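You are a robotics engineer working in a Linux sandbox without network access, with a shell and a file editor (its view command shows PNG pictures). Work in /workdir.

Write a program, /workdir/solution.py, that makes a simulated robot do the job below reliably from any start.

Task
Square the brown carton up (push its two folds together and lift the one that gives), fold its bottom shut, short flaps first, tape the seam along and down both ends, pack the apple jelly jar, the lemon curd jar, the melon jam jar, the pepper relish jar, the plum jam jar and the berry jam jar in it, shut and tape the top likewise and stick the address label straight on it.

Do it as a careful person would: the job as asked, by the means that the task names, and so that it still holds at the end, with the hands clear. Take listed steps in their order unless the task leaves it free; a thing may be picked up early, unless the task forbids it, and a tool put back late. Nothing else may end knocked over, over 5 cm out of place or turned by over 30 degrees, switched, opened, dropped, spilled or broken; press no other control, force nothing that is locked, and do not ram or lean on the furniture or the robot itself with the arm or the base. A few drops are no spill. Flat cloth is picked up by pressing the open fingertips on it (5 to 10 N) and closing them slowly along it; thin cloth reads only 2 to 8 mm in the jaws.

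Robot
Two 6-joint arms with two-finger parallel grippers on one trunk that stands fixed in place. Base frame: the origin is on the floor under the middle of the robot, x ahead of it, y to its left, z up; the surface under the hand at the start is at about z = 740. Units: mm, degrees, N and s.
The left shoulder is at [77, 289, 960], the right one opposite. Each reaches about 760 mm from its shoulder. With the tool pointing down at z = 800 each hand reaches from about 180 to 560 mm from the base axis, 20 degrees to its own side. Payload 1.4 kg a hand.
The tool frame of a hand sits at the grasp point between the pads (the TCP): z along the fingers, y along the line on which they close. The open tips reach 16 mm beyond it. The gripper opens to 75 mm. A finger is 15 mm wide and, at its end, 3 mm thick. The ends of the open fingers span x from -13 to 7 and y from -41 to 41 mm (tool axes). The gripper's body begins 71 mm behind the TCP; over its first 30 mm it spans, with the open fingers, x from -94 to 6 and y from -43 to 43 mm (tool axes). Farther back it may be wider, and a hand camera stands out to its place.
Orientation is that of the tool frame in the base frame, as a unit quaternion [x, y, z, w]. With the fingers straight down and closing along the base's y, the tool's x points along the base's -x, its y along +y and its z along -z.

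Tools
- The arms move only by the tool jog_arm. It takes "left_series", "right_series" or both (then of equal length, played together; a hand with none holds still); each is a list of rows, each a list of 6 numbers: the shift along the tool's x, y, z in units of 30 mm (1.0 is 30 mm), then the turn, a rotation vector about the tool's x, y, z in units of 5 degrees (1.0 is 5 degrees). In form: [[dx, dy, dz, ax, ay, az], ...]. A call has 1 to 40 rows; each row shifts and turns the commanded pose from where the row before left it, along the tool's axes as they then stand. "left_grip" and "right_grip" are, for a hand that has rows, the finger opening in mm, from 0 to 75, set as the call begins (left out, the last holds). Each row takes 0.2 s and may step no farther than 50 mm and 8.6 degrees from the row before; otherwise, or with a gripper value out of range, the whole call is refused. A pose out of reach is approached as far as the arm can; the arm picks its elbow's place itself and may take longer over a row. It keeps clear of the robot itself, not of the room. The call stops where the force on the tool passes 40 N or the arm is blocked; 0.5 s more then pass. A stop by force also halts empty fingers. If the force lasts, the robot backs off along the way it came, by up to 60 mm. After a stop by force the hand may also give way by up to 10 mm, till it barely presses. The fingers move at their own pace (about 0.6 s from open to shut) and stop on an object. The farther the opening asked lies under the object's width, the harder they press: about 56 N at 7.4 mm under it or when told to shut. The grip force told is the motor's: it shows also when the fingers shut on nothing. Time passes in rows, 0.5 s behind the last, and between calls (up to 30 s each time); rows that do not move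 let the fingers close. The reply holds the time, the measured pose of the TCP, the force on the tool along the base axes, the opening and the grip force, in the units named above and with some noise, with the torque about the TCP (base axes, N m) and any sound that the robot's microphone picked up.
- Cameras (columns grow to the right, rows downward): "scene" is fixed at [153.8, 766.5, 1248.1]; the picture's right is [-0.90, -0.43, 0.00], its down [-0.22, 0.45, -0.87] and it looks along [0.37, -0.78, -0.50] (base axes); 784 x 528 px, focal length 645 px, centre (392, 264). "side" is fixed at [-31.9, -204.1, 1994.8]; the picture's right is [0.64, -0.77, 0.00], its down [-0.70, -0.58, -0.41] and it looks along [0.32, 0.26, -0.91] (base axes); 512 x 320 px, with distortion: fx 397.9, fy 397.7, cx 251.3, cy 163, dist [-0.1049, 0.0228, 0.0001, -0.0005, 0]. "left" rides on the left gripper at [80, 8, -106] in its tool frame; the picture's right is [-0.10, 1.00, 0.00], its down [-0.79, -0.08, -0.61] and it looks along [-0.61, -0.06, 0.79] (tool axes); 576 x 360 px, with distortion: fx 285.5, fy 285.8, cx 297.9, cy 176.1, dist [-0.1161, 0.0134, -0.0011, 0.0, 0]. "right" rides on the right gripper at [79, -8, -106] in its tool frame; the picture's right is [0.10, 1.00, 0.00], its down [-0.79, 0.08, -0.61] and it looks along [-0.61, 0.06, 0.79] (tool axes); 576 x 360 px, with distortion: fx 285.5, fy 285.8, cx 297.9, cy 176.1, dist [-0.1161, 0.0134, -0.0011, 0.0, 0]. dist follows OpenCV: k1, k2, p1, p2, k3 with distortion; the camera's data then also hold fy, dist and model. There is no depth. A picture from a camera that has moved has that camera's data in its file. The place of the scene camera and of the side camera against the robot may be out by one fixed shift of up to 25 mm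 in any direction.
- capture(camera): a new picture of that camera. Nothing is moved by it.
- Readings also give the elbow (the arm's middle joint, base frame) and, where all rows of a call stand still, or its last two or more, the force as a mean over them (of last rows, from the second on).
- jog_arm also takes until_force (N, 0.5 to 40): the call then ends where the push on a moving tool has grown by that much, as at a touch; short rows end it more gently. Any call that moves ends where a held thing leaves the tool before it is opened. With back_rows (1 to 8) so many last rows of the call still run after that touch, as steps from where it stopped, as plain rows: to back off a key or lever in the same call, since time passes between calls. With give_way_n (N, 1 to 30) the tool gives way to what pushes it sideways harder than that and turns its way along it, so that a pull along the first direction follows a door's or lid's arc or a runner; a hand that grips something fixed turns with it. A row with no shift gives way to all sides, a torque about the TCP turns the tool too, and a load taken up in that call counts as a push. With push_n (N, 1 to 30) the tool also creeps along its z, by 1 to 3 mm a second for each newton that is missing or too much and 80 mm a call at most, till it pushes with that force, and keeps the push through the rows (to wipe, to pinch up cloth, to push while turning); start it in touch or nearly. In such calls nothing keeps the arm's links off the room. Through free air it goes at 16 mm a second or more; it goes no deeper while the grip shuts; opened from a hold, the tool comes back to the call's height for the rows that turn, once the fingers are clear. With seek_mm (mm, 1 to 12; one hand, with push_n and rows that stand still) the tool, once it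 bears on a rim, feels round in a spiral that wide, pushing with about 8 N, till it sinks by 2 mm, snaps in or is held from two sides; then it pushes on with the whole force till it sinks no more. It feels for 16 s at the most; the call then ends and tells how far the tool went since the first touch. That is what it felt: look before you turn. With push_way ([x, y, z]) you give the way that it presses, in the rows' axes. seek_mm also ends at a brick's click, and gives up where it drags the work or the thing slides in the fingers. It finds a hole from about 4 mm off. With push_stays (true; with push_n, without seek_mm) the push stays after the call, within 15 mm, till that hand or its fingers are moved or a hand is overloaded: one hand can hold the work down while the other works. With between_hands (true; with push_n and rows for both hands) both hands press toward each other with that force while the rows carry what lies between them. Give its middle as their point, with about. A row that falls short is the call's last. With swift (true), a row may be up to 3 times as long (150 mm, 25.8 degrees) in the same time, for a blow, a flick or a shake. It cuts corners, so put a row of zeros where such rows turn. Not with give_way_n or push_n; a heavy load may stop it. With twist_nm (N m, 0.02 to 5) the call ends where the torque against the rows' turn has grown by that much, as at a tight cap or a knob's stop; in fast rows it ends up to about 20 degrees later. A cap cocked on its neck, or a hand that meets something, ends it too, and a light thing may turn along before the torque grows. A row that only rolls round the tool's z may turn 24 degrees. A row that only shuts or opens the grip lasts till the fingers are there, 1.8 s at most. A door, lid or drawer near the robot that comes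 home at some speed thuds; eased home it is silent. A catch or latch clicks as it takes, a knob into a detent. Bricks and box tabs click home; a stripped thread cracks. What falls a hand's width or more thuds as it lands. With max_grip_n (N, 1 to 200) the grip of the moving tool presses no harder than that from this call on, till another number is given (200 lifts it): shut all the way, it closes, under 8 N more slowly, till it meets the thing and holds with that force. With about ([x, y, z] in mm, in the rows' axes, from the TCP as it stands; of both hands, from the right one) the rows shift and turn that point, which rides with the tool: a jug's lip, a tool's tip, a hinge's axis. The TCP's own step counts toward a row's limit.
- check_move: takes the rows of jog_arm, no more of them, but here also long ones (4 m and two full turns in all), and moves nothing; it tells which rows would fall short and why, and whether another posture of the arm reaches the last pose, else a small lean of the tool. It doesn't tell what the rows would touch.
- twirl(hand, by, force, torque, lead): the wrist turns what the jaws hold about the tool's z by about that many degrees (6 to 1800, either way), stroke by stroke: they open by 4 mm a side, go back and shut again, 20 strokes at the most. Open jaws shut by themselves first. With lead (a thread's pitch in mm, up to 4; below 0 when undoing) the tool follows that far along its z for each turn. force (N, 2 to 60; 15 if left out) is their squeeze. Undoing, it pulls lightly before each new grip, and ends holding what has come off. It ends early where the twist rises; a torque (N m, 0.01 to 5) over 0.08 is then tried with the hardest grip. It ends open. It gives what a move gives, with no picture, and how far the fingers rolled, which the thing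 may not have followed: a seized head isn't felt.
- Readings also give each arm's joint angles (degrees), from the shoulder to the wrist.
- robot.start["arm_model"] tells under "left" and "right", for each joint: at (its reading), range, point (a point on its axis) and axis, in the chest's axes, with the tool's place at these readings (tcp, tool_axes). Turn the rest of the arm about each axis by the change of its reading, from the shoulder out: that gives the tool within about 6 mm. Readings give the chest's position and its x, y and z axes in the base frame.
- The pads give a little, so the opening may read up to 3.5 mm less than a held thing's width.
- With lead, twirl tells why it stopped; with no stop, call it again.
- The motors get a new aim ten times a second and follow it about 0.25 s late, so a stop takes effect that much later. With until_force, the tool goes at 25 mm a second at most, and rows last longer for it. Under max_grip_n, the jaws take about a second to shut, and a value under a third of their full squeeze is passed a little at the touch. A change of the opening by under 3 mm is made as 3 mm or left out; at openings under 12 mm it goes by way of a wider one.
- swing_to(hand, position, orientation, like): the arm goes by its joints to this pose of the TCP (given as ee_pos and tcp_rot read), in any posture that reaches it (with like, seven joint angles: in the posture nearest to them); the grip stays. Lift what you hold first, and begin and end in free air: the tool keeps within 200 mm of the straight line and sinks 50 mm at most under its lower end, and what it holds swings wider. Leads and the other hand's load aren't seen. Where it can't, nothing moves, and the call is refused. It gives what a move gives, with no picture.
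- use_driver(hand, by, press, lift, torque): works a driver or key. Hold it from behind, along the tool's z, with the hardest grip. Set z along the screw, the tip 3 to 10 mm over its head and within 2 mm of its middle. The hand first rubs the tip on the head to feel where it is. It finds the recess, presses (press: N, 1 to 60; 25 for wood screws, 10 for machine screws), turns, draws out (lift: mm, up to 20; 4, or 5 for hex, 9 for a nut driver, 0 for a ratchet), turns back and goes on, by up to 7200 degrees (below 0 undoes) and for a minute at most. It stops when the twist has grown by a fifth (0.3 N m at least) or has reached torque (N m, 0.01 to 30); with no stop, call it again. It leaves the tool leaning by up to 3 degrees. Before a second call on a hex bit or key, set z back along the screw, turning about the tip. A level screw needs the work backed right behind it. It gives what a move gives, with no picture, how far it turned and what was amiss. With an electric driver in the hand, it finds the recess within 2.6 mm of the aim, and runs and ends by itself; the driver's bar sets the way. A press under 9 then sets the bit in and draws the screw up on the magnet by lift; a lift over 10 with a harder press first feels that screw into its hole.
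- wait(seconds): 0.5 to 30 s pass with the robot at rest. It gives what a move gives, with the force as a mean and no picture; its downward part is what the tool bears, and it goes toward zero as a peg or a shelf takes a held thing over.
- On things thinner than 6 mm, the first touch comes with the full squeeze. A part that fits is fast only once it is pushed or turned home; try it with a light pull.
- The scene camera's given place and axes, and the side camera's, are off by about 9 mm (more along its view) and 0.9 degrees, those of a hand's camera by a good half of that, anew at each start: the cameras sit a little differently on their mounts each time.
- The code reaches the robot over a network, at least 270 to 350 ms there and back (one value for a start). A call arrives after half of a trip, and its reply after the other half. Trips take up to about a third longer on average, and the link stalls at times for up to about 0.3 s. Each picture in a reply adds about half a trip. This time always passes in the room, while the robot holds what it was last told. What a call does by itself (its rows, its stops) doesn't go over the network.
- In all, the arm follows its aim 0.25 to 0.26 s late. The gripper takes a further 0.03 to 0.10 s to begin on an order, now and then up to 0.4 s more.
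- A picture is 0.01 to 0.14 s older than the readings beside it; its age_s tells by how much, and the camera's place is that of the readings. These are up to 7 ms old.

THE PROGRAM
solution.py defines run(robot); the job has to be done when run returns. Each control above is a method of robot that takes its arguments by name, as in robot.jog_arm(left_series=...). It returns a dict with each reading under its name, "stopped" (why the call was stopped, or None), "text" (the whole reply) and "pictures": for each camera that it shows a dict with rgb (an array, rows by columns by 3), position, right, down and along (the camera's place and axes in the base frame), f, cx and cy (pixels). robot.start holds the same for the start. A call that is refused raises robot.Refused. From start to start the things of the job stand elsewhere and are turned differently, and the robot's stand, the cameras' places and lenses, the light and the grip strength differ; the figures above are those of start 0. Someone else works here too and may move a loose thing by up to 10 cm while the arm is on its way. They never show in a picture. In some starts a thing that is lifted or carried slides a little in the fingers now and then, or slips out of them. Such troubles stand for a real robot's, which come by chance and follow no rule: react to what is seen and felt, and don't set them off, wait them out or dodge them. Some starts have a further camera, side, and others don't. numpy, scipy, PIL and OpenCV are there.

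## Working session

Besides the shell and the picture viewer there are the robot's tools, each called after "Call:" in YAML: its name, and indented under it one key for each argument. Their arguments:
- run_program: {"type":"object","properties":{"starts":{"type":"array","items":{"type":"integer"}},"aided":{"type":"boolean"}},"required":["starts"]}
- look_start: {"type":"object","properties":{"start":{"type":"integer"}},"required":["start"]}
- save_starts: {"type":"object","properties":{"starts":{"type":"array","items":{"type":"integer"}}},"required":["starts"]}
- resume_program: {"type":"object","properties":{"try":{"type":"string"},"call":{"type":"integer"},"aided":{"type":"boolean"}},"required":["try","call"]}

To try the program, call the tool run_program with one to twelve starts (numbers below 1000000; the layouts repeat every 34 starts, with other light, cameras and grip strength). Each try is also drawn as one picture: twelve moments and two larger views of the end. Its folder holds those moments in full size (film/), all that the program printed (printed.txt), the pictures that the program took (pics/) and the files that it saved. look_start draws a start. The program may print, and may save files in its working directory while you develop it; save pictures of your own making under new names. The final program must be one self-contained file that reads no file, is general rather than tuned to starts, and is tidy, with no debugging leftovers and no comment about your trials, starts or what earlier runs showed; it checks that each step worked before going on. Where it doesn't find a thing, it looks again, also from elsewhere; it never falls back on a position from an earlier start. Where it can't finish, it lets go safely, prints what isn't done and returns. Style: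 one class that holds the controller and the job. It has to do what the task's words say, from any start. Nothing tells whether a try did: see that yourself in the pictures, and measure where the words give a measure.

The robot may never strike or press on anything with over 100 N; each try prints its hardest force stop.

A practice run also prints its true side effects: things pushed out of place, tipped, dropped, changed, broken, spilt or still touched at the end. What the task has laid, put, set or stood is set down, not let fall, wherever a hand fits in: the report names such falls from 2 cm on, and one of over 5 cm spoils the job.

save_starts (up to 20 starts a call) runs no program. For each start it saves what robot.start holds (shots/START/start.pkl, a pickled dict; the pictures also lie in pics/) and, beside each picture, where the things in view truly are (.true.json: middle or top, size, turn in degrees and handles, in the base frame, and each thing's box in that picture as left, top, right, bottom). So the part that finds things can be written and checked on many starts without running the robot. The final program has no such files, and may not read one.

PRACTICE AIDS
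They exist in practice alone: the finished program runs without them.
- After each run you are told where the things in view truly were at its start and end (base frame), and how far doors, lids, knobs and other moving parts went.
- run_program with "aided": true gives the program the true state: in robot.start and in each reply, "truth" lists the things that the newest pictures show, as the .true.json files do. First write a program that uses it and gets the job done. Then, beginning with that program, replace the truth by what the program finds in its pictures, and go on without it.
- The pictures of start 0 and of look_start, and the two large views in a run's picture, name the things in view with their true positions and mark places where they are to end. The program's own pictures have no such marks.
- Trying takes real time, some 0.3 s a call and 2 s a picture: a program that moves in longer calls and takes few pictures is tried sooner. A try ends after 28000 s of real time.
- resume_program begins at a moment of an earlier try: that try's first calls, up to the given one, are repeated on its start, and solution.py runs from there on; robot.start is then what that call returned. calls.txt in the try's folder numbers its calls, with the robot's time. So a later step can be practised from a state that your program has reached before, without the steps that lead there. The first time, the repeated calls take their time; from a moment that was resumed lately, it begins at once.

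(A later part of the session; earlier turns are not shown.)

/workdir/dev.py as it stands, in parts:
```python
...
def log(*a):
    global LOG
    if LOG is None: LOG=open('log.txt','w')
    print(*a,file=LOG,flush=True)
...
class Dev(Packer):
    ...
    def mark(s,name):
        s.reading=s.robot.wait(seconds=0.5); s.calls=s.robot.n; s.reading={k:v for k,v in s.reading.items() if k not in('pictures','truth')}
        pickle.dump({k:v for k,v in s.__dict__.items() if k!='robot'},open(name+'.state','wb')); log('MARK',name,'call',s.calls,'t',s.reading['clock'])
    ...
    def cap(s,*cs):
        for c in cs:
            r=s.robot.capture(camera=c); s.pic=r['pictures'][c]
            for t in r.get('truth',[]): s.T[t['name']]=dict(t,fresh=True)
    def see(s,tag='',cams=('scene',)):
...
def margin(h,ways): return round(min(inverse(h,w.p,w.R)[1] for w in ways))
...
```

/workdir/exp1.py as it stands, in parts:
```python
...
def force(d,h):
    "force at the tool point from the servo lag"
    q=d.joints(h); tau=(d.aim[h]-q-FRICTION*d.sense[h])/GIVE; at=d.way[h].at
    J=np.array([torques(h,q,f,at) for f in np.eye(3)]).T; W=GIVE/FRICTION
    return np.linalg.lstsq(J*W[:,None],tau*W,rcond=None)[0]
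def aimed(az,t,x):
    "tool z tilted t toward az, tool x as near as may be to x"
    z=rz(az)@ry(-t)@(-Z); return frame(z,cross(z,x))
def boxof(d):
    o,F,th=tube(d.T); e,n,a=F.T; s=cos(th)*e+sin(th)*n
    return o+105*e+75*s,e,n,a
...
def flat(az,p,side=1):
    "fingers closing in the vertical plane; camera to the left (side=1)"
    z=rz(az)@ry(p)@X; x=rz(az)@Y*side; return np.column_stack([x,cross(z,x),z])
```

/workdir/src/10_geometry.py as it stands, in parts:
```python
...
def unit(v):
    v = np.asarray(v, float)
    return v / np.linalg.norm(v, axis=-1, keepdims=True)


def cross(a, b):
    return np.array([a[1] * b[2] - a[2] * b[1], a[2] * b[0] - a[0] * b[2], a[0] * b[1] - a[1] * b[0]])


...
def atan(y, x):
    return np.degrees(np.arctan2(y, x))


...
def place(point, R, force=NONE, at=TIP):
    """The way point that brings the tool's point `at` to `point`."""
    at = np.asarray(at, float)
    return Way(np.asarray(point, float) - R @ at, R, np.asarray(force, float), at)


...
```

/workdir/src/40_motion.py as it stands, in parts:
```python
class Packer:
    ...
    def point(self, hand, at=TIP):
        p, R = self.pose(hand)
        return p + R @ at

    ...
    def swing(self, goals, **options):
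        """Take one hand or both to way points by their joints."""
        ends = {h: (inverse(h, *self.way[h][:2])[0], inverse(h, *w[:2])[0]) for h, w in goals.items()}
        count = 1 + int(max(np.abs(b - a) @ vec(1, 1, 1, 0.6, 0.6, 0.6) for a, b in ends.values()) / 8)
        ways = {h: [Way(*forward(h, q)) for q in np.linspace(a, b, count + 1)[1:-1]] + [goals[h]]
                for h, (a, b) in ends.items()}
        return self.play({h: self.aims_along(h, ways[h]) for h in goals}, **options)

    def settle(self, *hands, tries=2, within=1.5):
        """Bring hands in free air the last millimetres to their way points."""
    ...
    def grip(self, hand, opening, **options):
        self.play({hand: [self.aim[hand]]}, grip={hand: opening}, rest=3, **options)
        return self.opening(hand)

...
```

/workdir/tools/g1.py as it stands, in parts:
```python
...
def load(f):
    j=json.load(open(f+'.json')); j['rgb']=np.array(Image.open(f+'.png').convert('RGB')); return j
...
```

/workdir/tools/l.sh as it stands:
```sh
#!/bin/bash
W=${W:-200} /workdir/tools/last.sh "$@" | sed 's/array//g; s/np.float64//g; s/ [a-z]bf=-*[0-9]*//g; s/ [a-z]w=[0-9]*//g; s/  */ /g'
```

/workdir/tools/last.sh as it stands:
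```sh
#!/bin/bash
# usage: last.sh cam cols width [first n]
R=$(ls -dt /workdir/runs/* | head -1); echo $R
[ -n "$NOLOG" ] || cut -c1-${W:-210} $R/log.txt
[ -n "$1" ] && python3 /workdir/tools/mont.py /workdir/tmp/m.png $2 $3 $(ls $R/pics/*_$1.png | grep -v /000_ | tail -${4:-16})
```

View /workdir/tmp/m.png

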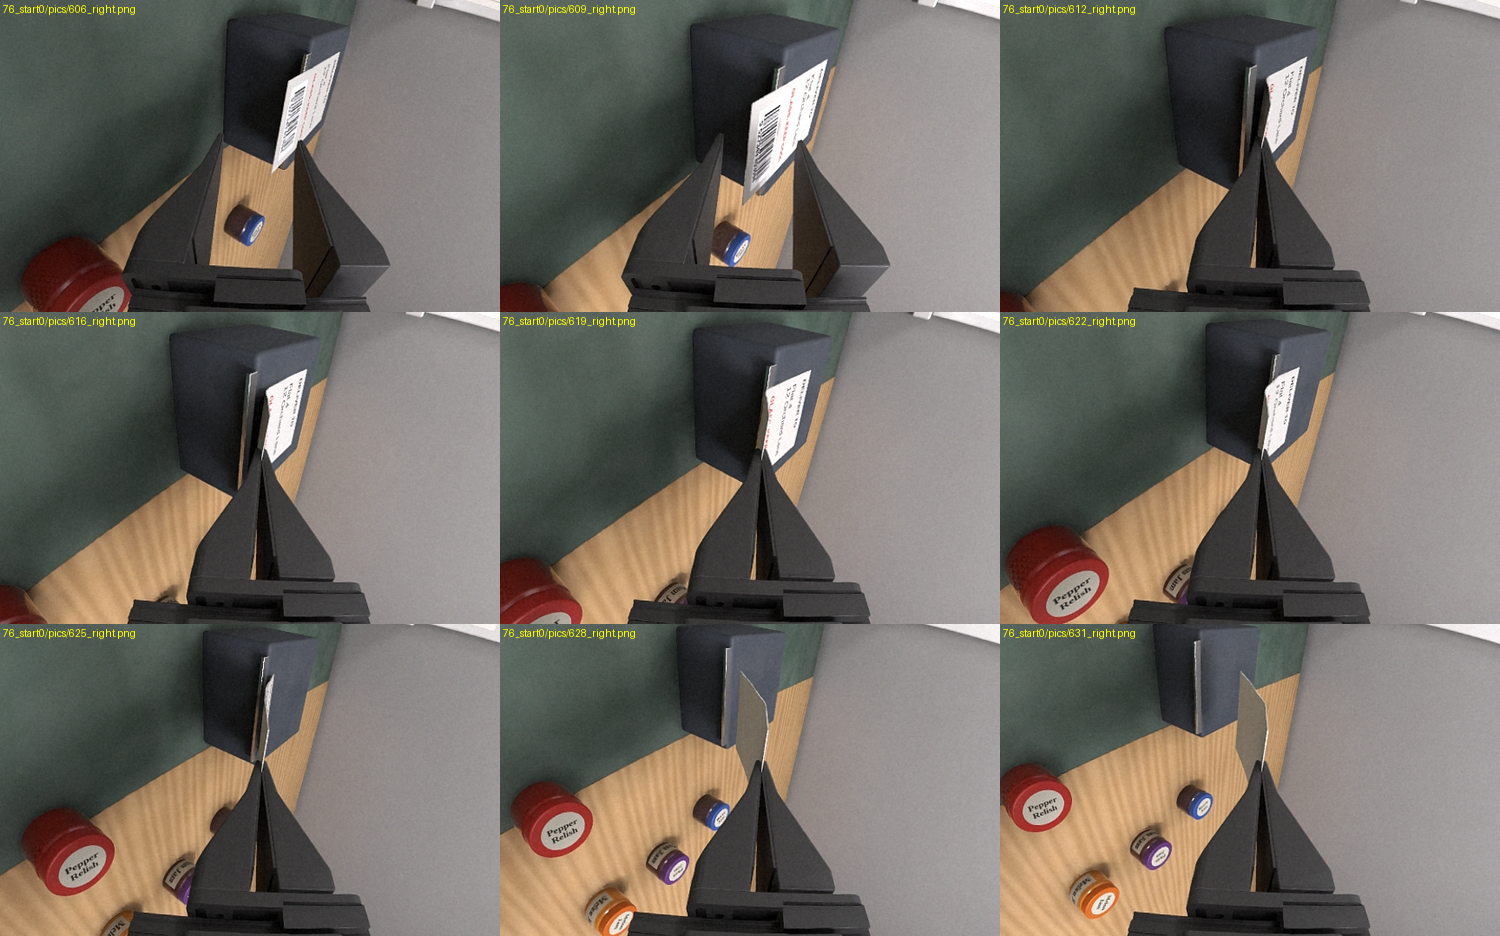

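```bash
cd /workdir; cat > solution.py <<'E'
import sys,time; sys.path.insert(0,'/workdir')
from exp1 import *
@safe
def run(robot):
    d=Dev(robot,'076_start0/peeled'); d.see('look',('scene','side')); c,e,n,a=boxof(d); e=unit(e*[1,1,0]); n=cross(Z,e); c[2]=919.5; log(c,e,n)
    az=atan(-e[1],-e[0])
    def at(s,h,p=33): return place(c+e*s+n*32+Z*h,flat(az,p))
    def show(tag,cams=('scene','right')):
        d.cap(*cams); t=d.T['address label']; r=np.array(t['centre'])-c; q=d.point(R)-c; log(tag,'label',vec(r@e,r@n,r[2]),t['yaw'],t['tilt'],t['foot_top_z'],'tip',vec(q@e,q@n,q[2]),force(d,R))
    log(margin(R,[at(37,90),at(37,5)]))
    d.go(R,place([440,-140,1010],flat(20,33))); d.swing({R:at(20,90)}); d.settle(R); show('above')
    d.go(R,at(20,70),exact=True); show('70'); d.mark('above')
    for s,h in ((20,58),(26,45),(34,25),(37,8)): d.go(R,at(s,h),step=5); show((s,h))
    d.mark('laid')
    d.grip(R,12); show('open'); d.go(R,at(55,12),step=4); show('back'); d.go(R,at(90,40),step=6); show('away',('scene','right','side')); d.mark('free')
E
```

```text
(no output)
```

Call:
resume_program:
  try: "076_start0"
  call: 554
  aided: true

```text
start 0: the program ran to its end; ended at 983 s after 38 calls; force stops 0; side effects: parcel label is still touched; picture: runs/077_start0/film.png
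truly, at the start (base frame, mm): brown carton middle [380.0, 230.0, 742.0], turned -90.0 degrees; apple jelly jar middle [265.0, -85.0, 761.0], turned -99.0 degrees; brown carton inside top [335.0, 230.0, 818.0], turned -90.0 degrees; lemon curd jar middle [234.0, -181.0, 761.0], turned -174.0 degrees; melon jam jar middle [347.0, -85.0, 761.0], turned -81.0 degrees; pepper relish jar middle [356.0, -225.0, 761.0], turned -9.0 degrees; plum jam jar middle [450.0, -66.0, 761.0], turned -143.0 degrees; berry jam jar middle [552.0, 11.0, 761.0], turned 52.0 degrees; address label middle [550.0, -160.0, 815.0], turned -90.0 degrees; brown carton back bottom flap middle [291.0, 80.0, 751.0], turned to 0.0 degrees (shut 90.0, open 0.0); brown carton back wall middle [380.0, 80.0, 751.0], turned to 178.0 degrees (shut 90.0, open 0.0); brown carton right bottom flap middle [295.0, 50.0, 744.0], turned to -0.0 degrees (shut 90.0, open 0.0); brown carton right wall middle [380.0, 50.0, 744.0], turned to 2.0 degrees (shut 90.0, open 0.0); brown carton front bottom flap middle [291.0, 230.0, 742.0], turned to 0.0 degrees (shut 90.0, open 0.0); brown carton back top flap middle [469.0, 80.0, 751.0], turned to 0.0 degrees (shut 90.0, open 0.0); brown carton left bottom flap middle [295.0, 260.0, 748.0], turned to 0.0 degrees (shut 90.0, open 0.0)
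truly, at the end (base frame, mm): brown carton middle [353.0, 84.0, 866.0], turned -104.0 degrees; apple jelly jar middle [265.0, -85.0, 761.0], turned -99.0 degrees; brown carton inside top [425.0, 66.0, 915.0], turned -104.0 degrees; lemon curd jar middle [234.0, -181.0, 761.0], turned -174.0 degrees; melon jam jar middle [355.0, -401.0, 761.0], turned -136.0 degrees; pepper relish jar middle [356.0, -225.0, 761.0], turned -9.0 degrees; plum jam jar middle [454.0, -405.0, 761.0], turned 171.0 degrees; berry jam jar middle [556.0, -376.0, 761.0], turned 9.0 degrees; address label middle [462.0, 77.0, 944.0], turned -15.0 degrees; brown carton back bottom flap middle [460.0, 50.0, 923.0], turned to 89.5 degrees (shut 90.0, open 0.0); brown carton right bottom flap middle [409.0, -4.0, 917.0], turned to 89.7 degrees (shut 90.0, open 0.0); brown carton front bottom flap middle [387.0, 75.0, 919.0], turned to 89.8 degrees (shut 90.0, open 0.0); brown carton back wall middle [500.0, 40.0, 874.0], turned to 92.6 degrees (shut 90.0, open 0.0); brown carton left bottom flap middle [439.0, 130.0, 917.0], turned to 89.7 degrees (shut 90.0, open 0.0); brown carton right wall middle [400.0, -41.0, 870.0], turned to 87.4 degrees (shut 90.0, open 0.0); brown carton left wall middle [452.0, 166.0, 870.0], turned to 87.4 degrees (shut 90.0, open 0.0)
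truly, parts that move: brown carton back bottom flap turns from 90 (shut) to 0 (open) degrees: 0 at the start, 0 to 89.7 on the way, 89.5 at the end; brown carton back wall turns from 90 (shut) to 0 (open) degrees: 178 at the start, 92.6 to 178 on the way, 92.6 at the end; brown carton right bottom flap turns from 90 (shut) to 0 (open) degrees: -0 at the start, -0 to 89.7 on the way, 89.7 at the end; brown carton right wall turns from 90 (shut) to 0 (open) degrees: 2 at the start, 2 to 87.4 on the way, 87.4 at the end; brown carton front bottom flap turns from 90 (shut) to 0 (open) degrees: 0 at the start, 0 to 89.9 on the way, 89.8 at the end; brown carton back top flap turns from 90 (shut) to 0 (open) degrees: 0 at the start, 0 to 0 on the way, 0 at the end; brown carton left bottom flap turns from 90 (shut) to 0 (open) degrees: 0 at the start, 0 to 89.7 on the way, 89.7 at the end; brown carton left wall turns from 90 (shut) to 0 (open) degrees: 87.4 at the start, 87.4 to 87.4 on the way, 87.4 at the end
```

```bash
cd /workdir; tools/l.sh right 3 500 9
```

```text
/workdir/runs/077_start0
resumed 076_start0/peeled drift [([ 0.4, 0.1, -0.1]), ([ 0.2, -0.2, -0.2])]
T look root=[336.0, 132.0, 866.0] yaw=-87.0 tilt=90 rtf=1
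[412.7 132.1 919.5] [ 0. -1. 0.] [ 1. 0. -0.]
15
above label [-14.3 33.1 60.5] 2.0 46 [941.0, 1018.0] tip [18.9 31.4 86.4] [-0.9 -1.7 0.2]
70 label [-12.2 36. 53.5] 2.0 45 [934.0, 1012.0] tip [21.5 32.1 80.2] [ 0. -1.6 0.2]
MARK above call 568 t 957.7
(20, 58) label [-14.3 34.1 36.5] 2.0 42 [919.0, 993.0] tip [20.4 31.4 64.6] [-0.6 -1.6 0.1]
(26, 45) label [-13.2 36. 30.5] 2.0 33 [919.0, 980.0] tip [26.2 33. 47.3] [-0.5 -1.3 0.1]
(34, 25) label [-10.3 34.9 18.5] 2.0 19 [919.0, 957.0] tip [33.8 32.7 24.9] [-0.5 -1.5 0.4]
(37, 8) label [-8.3 33.8 10.5] 2.0 1 [920.0, 941.0] tip [36.4 32.2 11.7] [-0.7 -1.9 0.3]
MARK laid call 581 t 971.0
open label [-6.3 33.7 7.5] 2.0 0 [919.0, 936.0] tip [36.8 32.1 10.6] [-0.8 -1.8 -0.1]
back label [10.9 36.9 6.5] -2.0 0 [919.0, 933.0] tip [55.2 31.3 5.8] [-0.6 -1.9 0.7]
away label [56.4 46.7 23.5] -15.0 2 [923.0, 964.0] tip [91.2 31.7 29.8] [-0.8 -2. 1.4]
MARK free call 592 t 982.9
```

View /workdir/tmp/m.png

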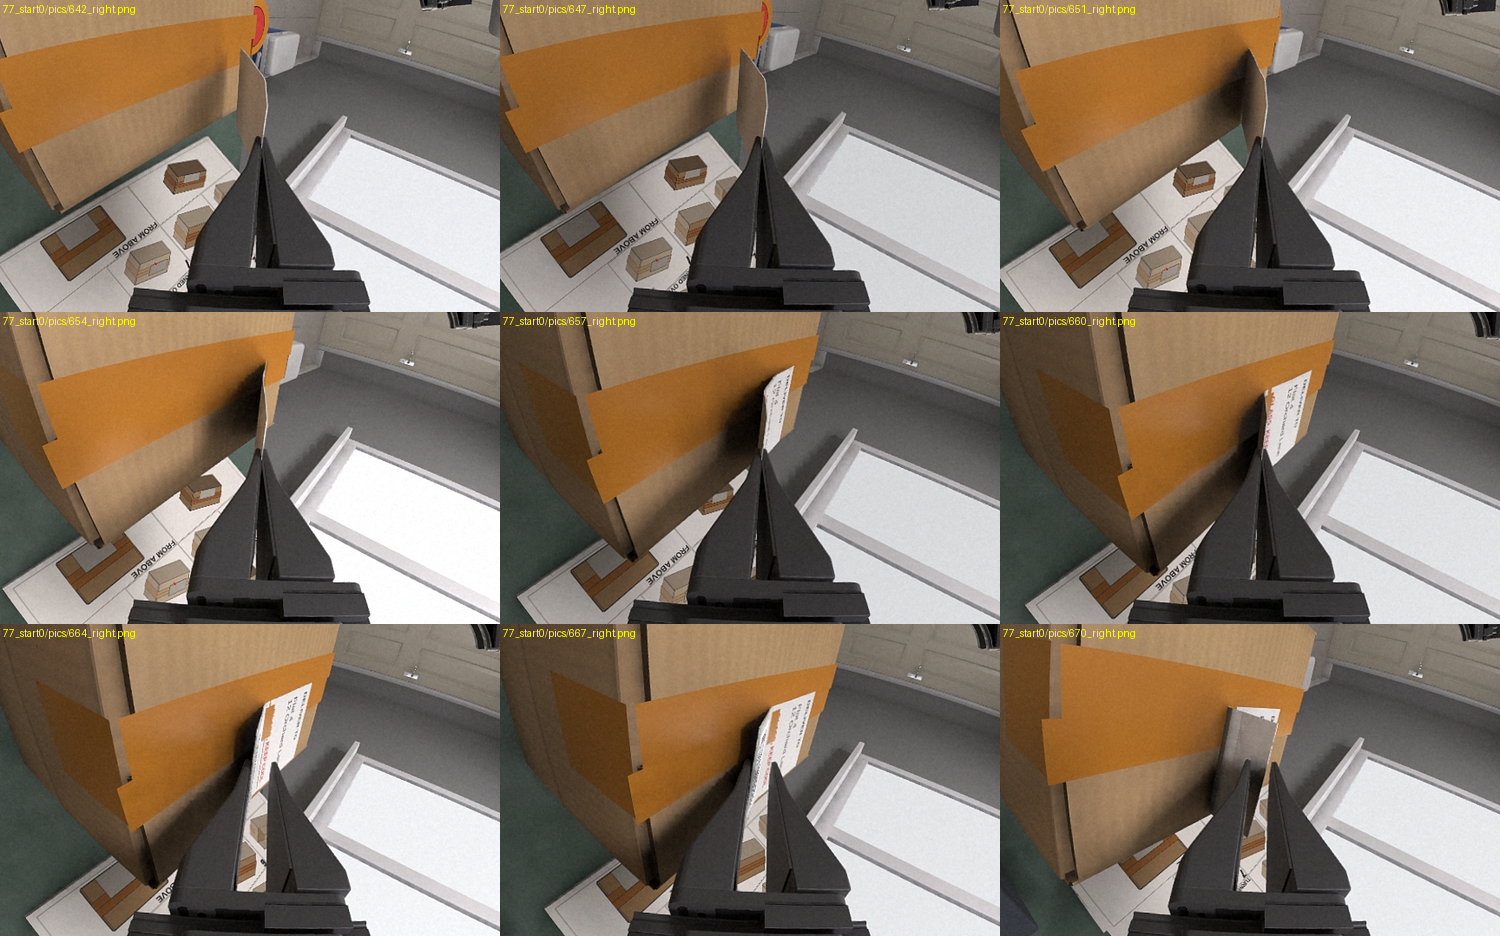

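```bash
cd /workdir; cat > solution.py <<'E'
import sys,time; sys.path.insert(0,'/workdir')
from exp1 import *
@safe
def run(robot):
    d=Dev(robot,'077_start0/laid'); d.see('look',('scene','side')); c,e,n,a=boxof(d); e=unit(e*[1,1,0]); n=cross(Z,e); c[2]=919.5; log(c,e,n)
    az=atan(-e[1],-e[0])
    def at(s,h,p=33): return place(c+e*s+n*32+Z*h,flat(az,p))
    def show(tag,cams=('scene','right')):
        d.cap(*cams); t=d.T['address label']; r=np.array(t['centre'])-c; q=d.point(R)-c; log(tag,'label',vec(r@e,r@n,r[2]),t['yaw'],t['tilt'],t['foot_top_z'],'tip',vec(q@e,q@n,q[2]),force(d,R),force(d,L),d.T['brown carton']['centre'])
    O=aimed(-70,20,-e)
    def pr(s,h,F=0,m=32): return place(c+e*s+n*m+Z*h,O,-Z*F)
    log(margin(L,[pr(-40,50),pr(0,0)]))
    d.swing({L:pr(-45,60)},grip={L:0}); d.go(L,pr(-40,25),exact=True); d.go(L,pr(-40,0,4),pr(-40,0,8),step=5); show('far')
    d.go(L,pr(-40,15),pr(-8,25),pr(-8,0,4),pr(-8,0,9),step=5); show('mid'); d.mark('held')
    d.grip(R,10); show('open')
    for s,h in ((50,10),(65,10),(80,12),(100,20),(130,40)): d.go(R,at(s,h),step=4); show((s,h))
    d.go(L,pr(-8,25),pr(38,25),pr(38,0,4),pr(38,0,8),step=5); show('near'); d.go(L,pr(38,25),pr(-60,70),step=8)
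    show('away',('scene','right','side')); d.mark('free')
E
```

```text
(no output)
```

Call:
resume_program:
  try: "077_start0"
  call: 581
  aided: true

```text
start 0: the program ran to its end; ended at 1028 s after 39 calls; force stops 0; side effects: none; picture: runs/078_start0/film.png
truly, at the start (base frame, mm): brown carton middle [380.0, 230.0, 742.0], turned -90.0 degrees; apple jelly jar middle [265.0, -85.0, 761.0], turned -99.0 degrees; brown carton inside top [335.0, 230.0, 818.0], turned -90.0 degrees; lemon curd jar middle [234.0, -181.0, 761.0], turned -174.0 degrees; melon jam jar middle [347.0, -85.0, 761.0], turned -81.0 degrees; pepper relish jar middle [356.0, -225.0, 761.0], turned -9.0 degrees; plum jam jar middle [450.0, -66.0, 761.0], turned -143.0 degrees; berry jam jar middle [552.0, 11.0, 761.0], turned 52.0 degrees; address label middle [550.0, -160.0, 815.0], turned -90.0 degrees; brown carton back bottom flap middle [291.0, 80.0, 751.0], turned to 0.0 degrees (shut 90.0, open 0.0); brown carton back wall middle [380.0, 80.0, 751.0], turned to 178.0 degrees (shut 90.0, open 0.0); brown carton right bottom flap middle [295.0, 50.0, 744.0], turned to -0.0 degrees (shut 90.0, open 0.0); brown carton right wall middle [380.0, 50.0, 744.0], turned to 2.0 degrees (shut 90.0, open 0.0); brown carton front bottom flap middle [291.0, 230.0, 742.0], turned to 0.0 degrees (shut 90.0, open 0.0); brown carton back top flap middle [469.0, 80.0, 751.0], turned to 0.0 degrees (shut 90.0, open 0.0); brown carton left bottom flap middle [295.0, 260.0, 748.0], turned to 0.0 degrees (shut 90.0, open 0.0)
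truly, at the end (base frame, mm): brown carton middle [335.0, 131.0, 866.0], turned -87.0 degrees; apple jelly jar middle [265.0, -85.0, 761.0], turned -99.0 degrees; brown carton inside top [412.0, 135.0, 911.0], turned -87.0 degrees; lemon curd jar middle [234.0, -181.0, 761.0], turned -174.0 degrees; melon jam jar middle [355.0, -401.0, 761.0], turned -136.0 degrees; pepper relish jar middle [356.0, -225.0, 761.0], turned -9.0 degrees; plum jam jar middle [454.0, -405.0, 761.0], turned 171.0 degrees; berry jam jar middle [556.0, -376.0, 761.0], turned 9.0 degrees; address label middle [445.0, 139.0, 920.0], turned 2.0 degrees; brown carton right bottom flap middle [417.0, 63.0, 913.0], turned to 89.8 degrees (shut 90.0, open 0.0); brown carton left bottom flap middle [407.0, 200.0, 913.0], turned to 89.8 degrees (shut 90.0, open 0.0); brown carton right wall middle [417.0, 24.0, 866.0], turned to 87.4 degrees (shut 90.0, open 0.0); brown carton back bottom flap middle [451.0, 130.0, 917.0], turned to 90.1 degrees (shut 90.0, open 0.0); brown carton front bottom flap middle [373.0, 133.0, 917.0], turned to 89.8 degrees (shut 90.0, open 0.0); brown carton left wall middle [407.0, 238.0, 866.0], turned to 87.4 degrees (shut 90.0, open 0.0); brown carton back wall middle [489.0, 132.0, 866.0], turned to 92.6 degrees (shut 90.0, open 0.0)
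truly, parts that move: brown carton back bottom flap turns from 90 (shut) to 0 (open) degrees: 0 at the start, 0 to 90.1 on the way, 90.1 at the end; brown carton back wall turns from 90 (shut) to 0 (open) degrees: 178 at the start, 92.6 to 178 on the way, 92.6 at the end; brown carton right bottom flap turns from 90 (shut) to 0 (open) degrees: -0 at the start, -0 to 89.8 on the way, 89.8 at the end; brown carton right wall turns from 90 (shut) to 0 (open) degrees: 2 at the start, 2 to 87.4 on the way, 87.4 at the end; brown carton front bottom flap turns from 90 (shut) to 0 (open) degrees: 0 at the start, 0 to 89.9 on the way, 89.8 at the end; brown carton back top flap turns from 90 (shut) to 0 (open) degrees: 0 at the start, 0 to 0 on the way, 0 at the end; brown carton left bottom flap turns from 90 (shut) to 0 (open) degrees: 0 at the start, 0 to 89.8 on the way, 89.8 at the end; brown carton left wall turns from 90 (shut) to 0 (open) degrees: 87.4 at the start, 87.4 to 87.4 on the way, 87.4 at the end
```

```bash
cd /workdir; tools/l.sh right 3 500 9
```

```text
/workdir/runs/078_start0
resumed 077_start0/laid drift [([0.1, 0.2, 0.2]), ([-0.1, 0. , 0.1])]
T look root=[335.0, 131.0, 866.0] yaw=-87.0 tilt=90 rtf=1
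[412.2 130.9 919.5] [ 0. -1. 0.] [ 1. 0. -0.]
20
far label [-9.6 33.2 10.5] 2.0 0 [919.0, 940.0] tip [36.1 31.7 10.7] [-0.5 -1.2 -0.8] [ 0.2 -0.3 -6.5] [335.0, 131.0, 866.0]
mid label [-9.6 33.2 9.5] 2.0 0 [919.0, 940.0] tip [36. 31.3 10.4] [-0.5 -1.2 -1. ] [ 0.3 -0.5 -7.9] [335.0, 131.0, 866.0]
MARK held call 594 t 992.9
open label [-7.6 33.1 7.5] 2.0 0 [919.0, 935.0] tip [35.7 31.3 9.5] [-0.2 -1.1 -0.6] [ 0.2 -0.5 -7.7] [335.0, 131.0, 866.0]
(50, 10) label [-6.6 33.1 1.5] 2.0 0 [919.0, 923.0] tip [49.5 31.4 3.9] [-0.2 -1.7 0.6] [ 0.1 -0.5 -7.7] [335.0, 131.0, 866.0]
(65, 10) label [-6.6 33.1 0.5] 2.0 0 [919.0, 922.0] tip [64.8 32.2 2.7] [-0.2 -1.6 1.1] [ 0.2 -0.5 -7.7] [335.0, 131.0, 866.0]
(80, 12) label [-6.6 33.1 0.5] 2.0 0 [919.0, 922.0] tip [80.7 32.3 5.4] [-0. -1.1 1.1] [ 0.2 -0.5 -7.6] [335.0, 131.0, 866.0]
(100, 20) label [-6.6 33.1 0.5] 2.0 0 [919.0, 921.0] tip [101.4 29. 13.2] [ 0.4 -0.9 1.3] [ 0.1 -0.5 -7.6] [335.0, 131.0, 866.0]
(130, 40) label [-6.6 33.1 0.5] 2.0 0 [919.0, 921.0] tip [130.4 32.1 34.7] [-0.7 -1.7 0.9] [ 0.1 -0.5 -7.5] [335.0, 131.0, 866.0]
near label [-6.6 33.1 0.5] 2.0 0 [919.0, 921.0] tip [130.8 32.5 36. ] [-0.8 -1.5 0.8] [ 0.3 -0.5 -6.6] [335.0, 131.0, 866.0]
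away label [-6.6 33.1 0.5] 2.0 0 [919.0, 921.0] tip [130.7 33.2 37.3] [-0.6 -1.3 0.8] [-0.3 0.1 1.4] [335.0, 131.0, 866.0]
MARK free call 620 t 1027.5
```

View /workdir/tmp/m.png

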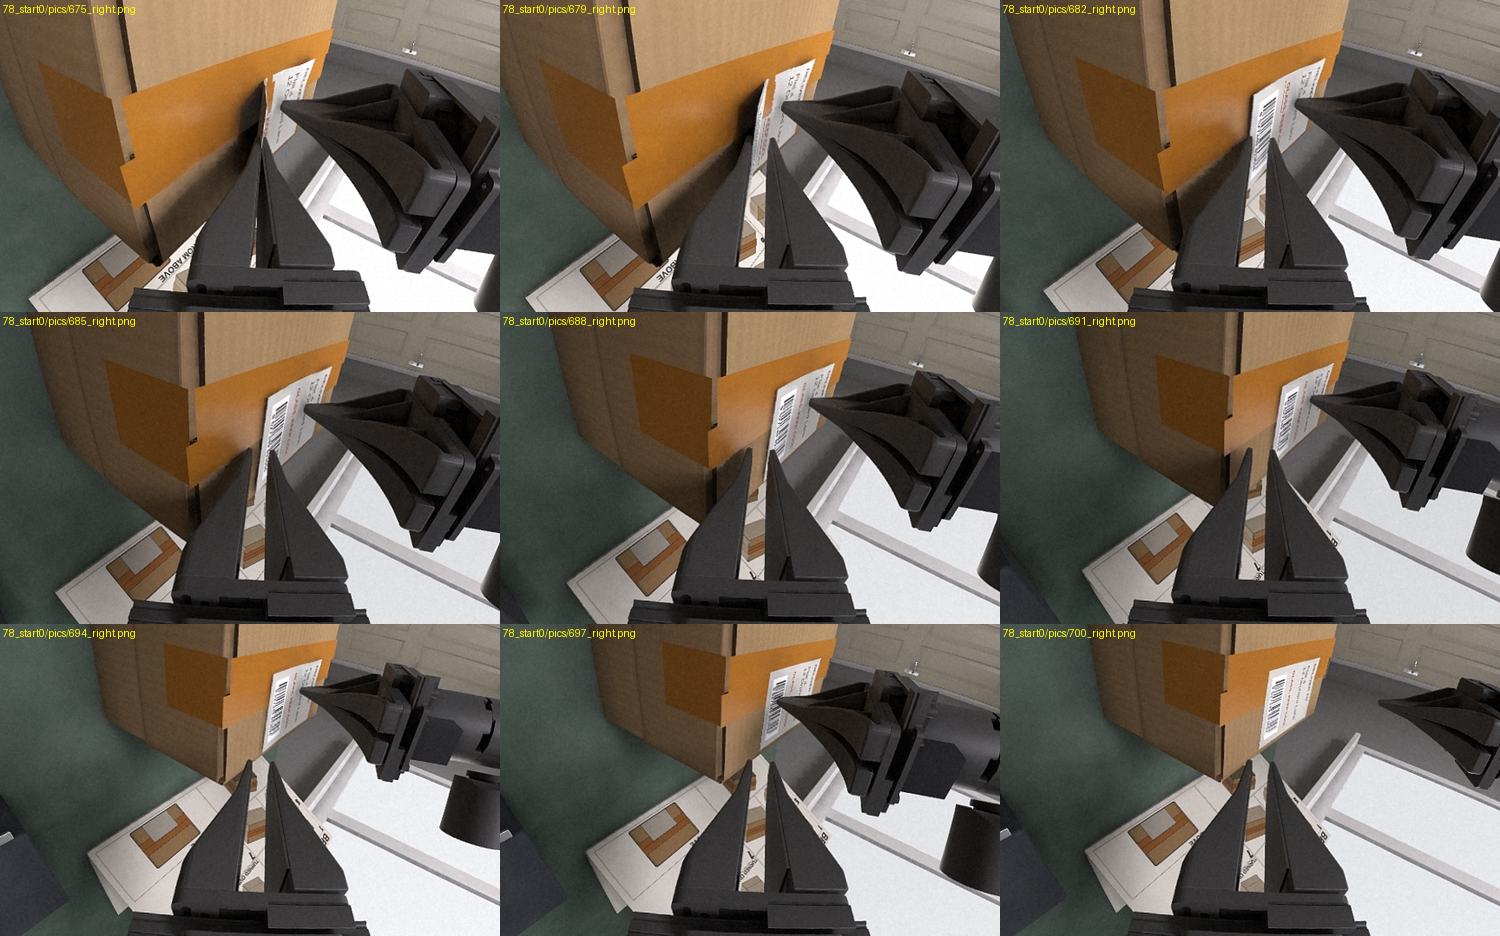

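```bash
cd /workdir; cat vis.py; ls tools; cat tools/cal2.py | head -70; cat tools/cal3.py | head -80; cat tools/mont.py
```

```text
import numpy as np, cv2
from scipy.spatial.transform import Rotation as Rot
from scipy import ndimage as ndi
from scipy.optimize import least_squares
class Cam:
    def __init__(s,pic):
        s.rgb=np.asarray(pic['rgb']); s.p=np.array(pic['position'],float)
        s.R=Rot.from_matrix(np.column_stack([pic['right'],pic['down'],pic['along']])).as_matrix()
        s.f=np.array([pic['f'],pic.get('fy',pic['f'])]); s.c=np.array([pic['cx'],pic['cy']],float)
        s.k=np.array(pic.get('dist',np.zeros(5)),float)
    def moved(s,x):
        import copy; c=copy.copy(s); c.p=s.p+x[:3]; c.R=Rot.from_rotvec(np.radians(x[3:6])).as_matrix()@s.R; return c
    def proj(s,P):
        X=(np.asarray(P,float)-s.p)@s.R; z=np.maximum(X[...,2],1e-3); x=X[...,0]/z; y=X[...,1]/z
        r=np.minimum(x*x+y*y,3.0); k=s.k; g=1+k[0]*r+k[1]*r*r+k[4]*r**3
        return np.stack([x*g+2*k[2]*x*y+k[3]*(r+2*x*x),y*g+k[2]*(r+2*y*y)+2*k[3]*x*y],-1)*s.f+s.c
    def ray(s,uv):
        uv=np.asarray(uv,float); K=np.array([[s.f[0],0,s.c[0]],[0,s.f[1],s.c[1]],[0,0,1]])
        n=cv2.undistortPointsIter(uv.reshape(-1,1,2),K,s.k,None,None,(3,30,1e-6)).reshape(uv.shape)
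        return np.concatenate([n,np.ones(n.shape[:-1]+(1,))],-1)@s.R.T
    def onplane(s,uv,z):
        d=s.ray(uv); return s.p+d*((z-s.p[2])/d[...,2])[...,None]
    def ortho(s,x0,x1,y0,y1,z,res=1.):
        X,Y=np.meshgrid(np.arange(x1,x0,-res),np.arange(y1,y0,-res),indexing='ij')
        uv=s.proj(np.stack([X,Y,np.full_like(X,z,dtype=float)],-1)).astype(np.float32)
        return cv2.remap(s.rgb,uv[...,0],uv[...,1],cv2.INTER_CUBIC)
brief.sh
cal1.py
cal2.py
cal3.py
crop.py
g1.py
j1.py
l.sh
last.sh
maps.py
mont.py
o1.py
o2.py
s1.py
s2.py
t1.py
import sys; sys.path.insert(0,'/workdir'); sys.path.insert(0,'/workdir/tools')
from cal1 import *
from j1 import grav
np.set_printoptions(precision=2)
D=pickle.load(open('tmp/cal.pkl','rb'))
J=np.c_[JARS,np.full(6,783.)]
for e in D:
    h=e['h']; e['pose']=(np.array(e['r'][h+'_ee_pos']),Rq(e['r'][h+'_tcp_rot'])); e['q']=ik(h,*e['pose'])[0]; e['c']=Cam(e['pic'])
    cm=e['cmd'][h] if isinstance(e['cmd'],dict) else e['cmd']; e['s']=np.clip((ik(h,*cm)[0]-e['q'])/[.35,.9,1,1,.65,.6],-1,1); e['g']=grav(h,e['q'])
    p,R=e['pose']; e['m']=(R.T@(e['c'].p-p),R.T@e['c'].R)
def camof(e,x):
    import copy
    q=e['q']+x[:6]+x[12:18]*e['g']+x[18:24]*e['s']+x[24:30]*np.sign(e['g'])*(abs(e['g'])>.15)
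    p,R=fk(e['h'],q); p=p+x[30:33]; B=Rot.from_rotvec(np.radians(x[33:36])).as_matrix(); o=np.array([60,300*SIDE[e['h']],960]); p=o+B@(p-o); R=B@R
    c=copy.copy(e['c']); c.p=p+R@(e['m'][0]+x[6:9]); c.R=R@Rot.from_rotvec(np.radians(x[9:12])).as_matrix()@e['m'][1]; return c
def fit(E,sig,g=G):
    P,N=model(g); use=sig>0
    def res(y,sep=False):
        x=np.zeros(36); x[use]=y; o=[]
        for e in E:
            c=camof(e,x); ed,n,ok=e['ed']; o+=[((c.proj(P[ok])-ed)*n).sum(1)*.5]+[c.proj(J[k])-u for k,u in e['pr']]
        o=np.concatenate(o); return o if sep else np.r_[o,y/sig[use]*.7]
    o=least_squares(res,np.zeros(use.sum()),loss='soft_l1',f_scale=.5); x=np.zeros(36); x[use]=o.x
    return x,np.median(abs(res(o.x,True))),np.sqrt(np.mean(np.minimum(res(o.x,True)**2,4)))
if __name__=='__main__':
  base=np.r_[[2]*6,[4]*3,[.7]*3,np.zeros(24)]
  def w(**k):
    s=base.copy()
    if 'f' in k: s[12:18]=[0,.2,.2,1,1,0]
    if 'b' in k: s[18:24]=.5
    if 'o' in k: s[30:36]=[5,5,5,.5,.5,.5]
    return s
  for s in (0,34,68):
    for h in SIDE:
        E=[e for e in D if e['s'] is not None and e['h']==h and e['pic'] and D.index(e)//28==(0,34,68).index(s)] if 0 else [e for i,e in enumerate(D) if i//28==(0,34,68).index(s) and e['h']==h]
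        for nm,sg in (('off',w()),('flex',w(f=1)),('fl+back',w(f=1,b=1))):
            x,m,r=fit(E,sg); print(s,h,nm,round(m,2),round(r,2),x[:6],x[6:12],x[13:17],x[18:24] if 'b' in nm else '')
from cal2 import *
import cal2
st=pickle.load(open('shots/0/start.pkl','rb')); MOUNT={}
for h in SIDE:
    c=Cam(st['pictures'][h]); p=np.array(st[h+'_ee_pos']); R=Rq(st[h+'_tcp_rot']); MOUNT[h]=(R.T@(c.p-p),R.T@c.R); print(h,MOUNT[h][0],MOUNT[h][1].round(4).tolist())
for s in (1,2,3,9):
    st=pickle.load(open(f'shots/{s}/start.pkl','rb'))
    for h in SIDE:
        c=Cam(st['pictures'][h]); p=np.array(st[h+'_ee_pos']); R=Rq(st[h+'_tcp_rot']); print(s,h,R.T@(c.p-p),rv(MOUNT[h][1].T@R.T@c.R),c.f,c.c,c.k[:2])
for i,e in enumerate(D):
    h=e['h']; m=MOUNT[h]; R=e['c'].R@m[1].T; p=e['c'].p-R@m[0]; q=ik(h,p,R)[0]
    if i<5: print(q-e['q'], e['pic']['age_s'])
    e['q']=q; e['m']=m
    cm=e['cmd'][h] if isinstance(e['cmd'],dict) else e['cmd']; e['s']=np.clip((ik(h,*cm)[0]-e['q'])/[.35,.9,1,1,.65,.6]*2,-1,1)
base=np.r_[[2]*6,[6]*3,[.7]*3,np.zeros(24)]
def w(**k):
    s=base.copy()
    if 'f' in k: s[12:18]=[0,.2,.2,1,1,0]
    if 'b' in k: s[18:24]=.3
    if 'o' in k: s[30:36]=[5,5,5,.5,.5,.5]
    return s
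if __name__=='__main__':
  for s in (0,1):
    for h in SIDE:
        E=[e for i,e in enumerate(D) if i//28==s and e['h']==h]
        for nm,sg in (('off',w()),('flex',w(f=1)),('fl+back',w(f=1,b=1)),('all',w(f=1,b=1,o=1))):
            x,m,r=fit(E,sg); print(s,h,nm,round(m,2),round(r,2),x[:6],x[6:12],x[13:17],x[18:24] if x[18] else '',x[30:] if x[30] else '')
import sys
from PIL import Image, ImageDraw
def mont(files,out,cols=3,w=None,labels=None):
    ims=[Image.open(f).convert('RGB') if isinstance(f,str) else Image.fromarray(f) for f in files]
    if w is None: w=max(i.width for i in ims)
    ims=[i.resize((w,int(i.height*w/i.width)),Image.LANCZOS) for i in ims]
    h=max(i.height for i in ims); rows=(len(ims)+cols-1)//cols
    M=Image.new('RGB',(w*cols,h*rows))
    for k,i in enumerate(ims):
        M.paste(i,((k%cols)*w,(k//cols)*h))
        lab=labels[k] if labels else (files[k][-28:] if isinstance(files[k],str) else str(k))
        ImageDraw.Draw(M).text(((k%cols)*w+3,(k//cols)*h+3),lab,fill=(255,255,0))
    M.save(out)
if __name__=='__main__':
    mont(sys.argv[4:],sys.argv[1],int(sys.argv[2]),int(sys.argv[3]))
```

```bash
cd /workdir; python3 - <<'E'
import pickle,numpy as np
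T=pickle.load(open('tmp/truth.pkl','rb'))
print(type(T), list(T[0].keys()) if isinstance(T[0],dict) else T[0][:2])
for s in range(34):
    t=T[s]; f=lambda k:(tuple(int(v) for v in t[k]['centre'][:2])+(int(t[k]['yaw']),)) if k in t else None
    st=pickle.load(open(f'shots/{s}/start.pkl','rb'))
    print(s,'carton',f('brown carton'),'gun',f('red tape gun'),'label',f('address label'),'cam',np.round(st['pictures']['scene']['position']).astype(int).tolist(),'J',[tuple(int(v) for v in t[k]['centre'][:2]) for k in sorted(t) if 'jar' in k])
E
```

```text
<class 'dict'> ['brown carton', 'apple jelly jar', 'brown carton inside', 'lemon curd jar', 'melon jam jar', 'pepper relish jar', 'plum jam jar', 'berry jam jar', 'address label', 'brown carton back bottom flap', 'brown carton back wall', 'brown carton right bottom flap', 'brown carton right wall', 'brown carton front bottom flap', 'brown carton back top flap', 'brown carton left bottom flap']
0 carton (380, 230, -90) gun None label (550, -160, -90) cam [154, 766, 1248] J [(265, -85), (552, 11), (234, -181), (347, -85), (356, -225), (450, -66)]
1 carton (318, 240, -76) gun None label (557, -164, -83) cam [80, 831, 1172] J [(271, -78), (439, -164), (234, -165), (406, -80), (310, -166), (559, 16)]
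2 carton (463, 284, -61) gun None label (600, -117, -86) cam [160, 821, 1130] J [(290, -42), (480, -126), (301, -149), (472, -33), (400, -125), (585, 1)]
3 carton (420, 238, -7) gun None label (664, -91, -86) cam [108, 1161, 1390] J [(576, -96), (377, 37), (354, -177), (554, 24), (457, -72), (640, 19)]
4 carton (490, 201, 23) gun None label (606, -119, -89) cam [266, 837, 1223] J [(350, -17), (406, -108), (350, -185), (446, -189), (484, -24), (645, 47)]
5 carton (534, 266, -99) gun None label (662, -61, -93) cam [503, 856, 1185] J [(388, -75), (576, -31), (426, -164), (480, -14), (534, -122), (736, 111)]
6 carton (516, 95, 179) gun None label (662, -253, -93) cam [593, 750, 1169] J [(354, -93), (712, -138), (352, -270), (500, -171), (456, -274), (578, -195)]
7 carton (443, 218, -95) gun None label (582, -158, -79) cam [274, 881, 1144] J [(247, -56), (247, -158), (338, -125), (439, -119), (446, -210), (584, 26)]
8 carton (528, 275, -81) gun None label (755, -114, -94) cam [82, 791, 1158] J [(580, -108), (576, -16), (454, -175), (386, 103), (482, -20), (669, -25)]
9 carton (474, 281, -88) gun None label (733, -96, -88) cam [-18, 770, 1133] J [(761, 94), (374, -40), (412, -126), (499, -52), (639, -183), (592, -25)]
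10 carton None gun None label (600, -181, -77) cam [243, -1130, 1120] J [(314, -122), (497, -276), (290, -282), (411, -156), (381, -281), (500, -153)]
11 carton None gun None label (591, -245, -90) cam [19, 1095, 1170] J [(259, -185), (582, 12), (225, -277), (343, -172), (414, -270), (479, -151)]
12 carton None gun None label (588, -220, -90) cam [128, 667, 1236] J [(292, -156), (420, -225), (295, -234), (410, -122), (495, -101), (658, -37)]
13 carton (505, 239, -126) gun None label (637, -102, -64) cam [255, 856, 1118] J [(523, -91), (485, -170), (316, -167), (368, -53), (404, -157), (694, 64)]
14 carton None gun None label (666, -154, -72) cam [248, -712, 1053] J [(362, -87), (544, -216), (404, -214), (506, -49), (565, -132), (671, 26)]
15 carton (499, 122, -69) gun None label (674, -254, -76) cam [493, 760, 1204] J [(355, -206), (528, -265), (336, -303), (505, -176), (430, -321), (686, -121)]
16 carton None gun None label (627, -169, -89) cam [110, -1144, 1104] J [(298, -89), (272, -233), (266, 18), (460, -77), (490, -206), (628, 36)]
17 carton (490, 277, -80) gun None label (666, -114, -93) cam [6, 755, 1262] J [(448, -33), (531, -133), (361, -80), (564, -48), (446, -114), (683, -2)]
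18 carton (538, 154, -105) gun None label (717, -204, -100) cam [440, 748, 1184] J [(493, -125), (532, -276), (418, -238), (718, 88), (407, -160), (625, -148)]
19 carton (470, 197, 13) gun None label (665, -152, -90) cam [230, 1221, 1253] J [(542, -150), (324, -4), (485, -62), (408, 4), (370, -166), (640, 2)]
20 carton (428, 64, -106) gun None label (601, -248, -84) cam [245, 645, 1235] J [(292, -207), (609, -82), (303, -294), (394, -239), (475, -313), (512, -210)]
21 carton (321, 271, -67) gun None label (542, -65, -86) cam [155, 862, 1241] J [(234, -20), (454, -82), (243, -105), (602, 98), (349, -92), (385, -13)]
22 carton (430, 230, -90) gun None label (600, -160, -90) cam [103, 735, 1270] J [(315, -85), (388, -63), (506, -85), (316, -232), (478, -168), (604, 31)]
23 carton (470, 207, -81) gun None label (646, -161, -89) cam [188, 808, 1246] J [(314, -82), (519, -74), (284, -173), (397, -85), (266, 100), (396, -183)]
24 carton (530, 280, -90) gun None label (700, -110, -90) cam [199, 787, 1234] J [(389, -29), (604, -104), (367, -136), (711, 84), (497, -115), (565, -9)]
25 carton (342, 172, -71) gun None label (643, -217, -92) cam [32, 759, 1182] J [(483, -269), (522, -161), (390, -282), (299, -136), (610, -84), (413, -145)]
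26 carton (541, 145, -109) gun None label (661, -192, -107) cam [283, 753, 1076] J [(388, -181), (540, -240), (348, -268), (676, -15), (431, -279), (501, -145)]
27 carton (450, 104, 88) gun None label (646, -159, -87) cam [-207, 1002, 1176] J [(413, -56), (565, -219), (355, -156), (596, -39), (462, -175), (500, -88)]
28 carton (461, 203, -107) gun None label (593, -167, -86) cam [8, 688, 1081] J [(259, -235), (505, -213), (263, -163), (570, 9), (340, -95), (505, -107)]
29 carton (542, 225, -111) gun None label (639, -79, -85) cam [391, 815, 1128] J [(349, -104), (539, -176), (364, -197), (462, -57), (456, -161), (542, -101)]
30 carton (524, 135, -120) gun None label (649, -175, -91) cam [198, 805, 1044] J [(553, -124), (512, -264), (348, -276), (377, -104), (472, -169), (696, -45)]
31 carton None gun None label (643, -215, -88) cam [242, 1123, 1273] J [(558, -206), (657, 12), (347, -198), (451, -219), (379, -275), (532, -292)]
32 carton (430, 130, -90) gun None label (510, -253, -70) cam [281, 723, 1193] J [(306, -186), (265, -74), (319, -269), (392, -155), (397, -278), (628, -108)]
33 carton None gun None label (576, -157, -103) cam [80, 1103, 1091] J [(286, -144), (481, -218), (298, -228), (629, 50), (401, -183), (457, -108)]
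```

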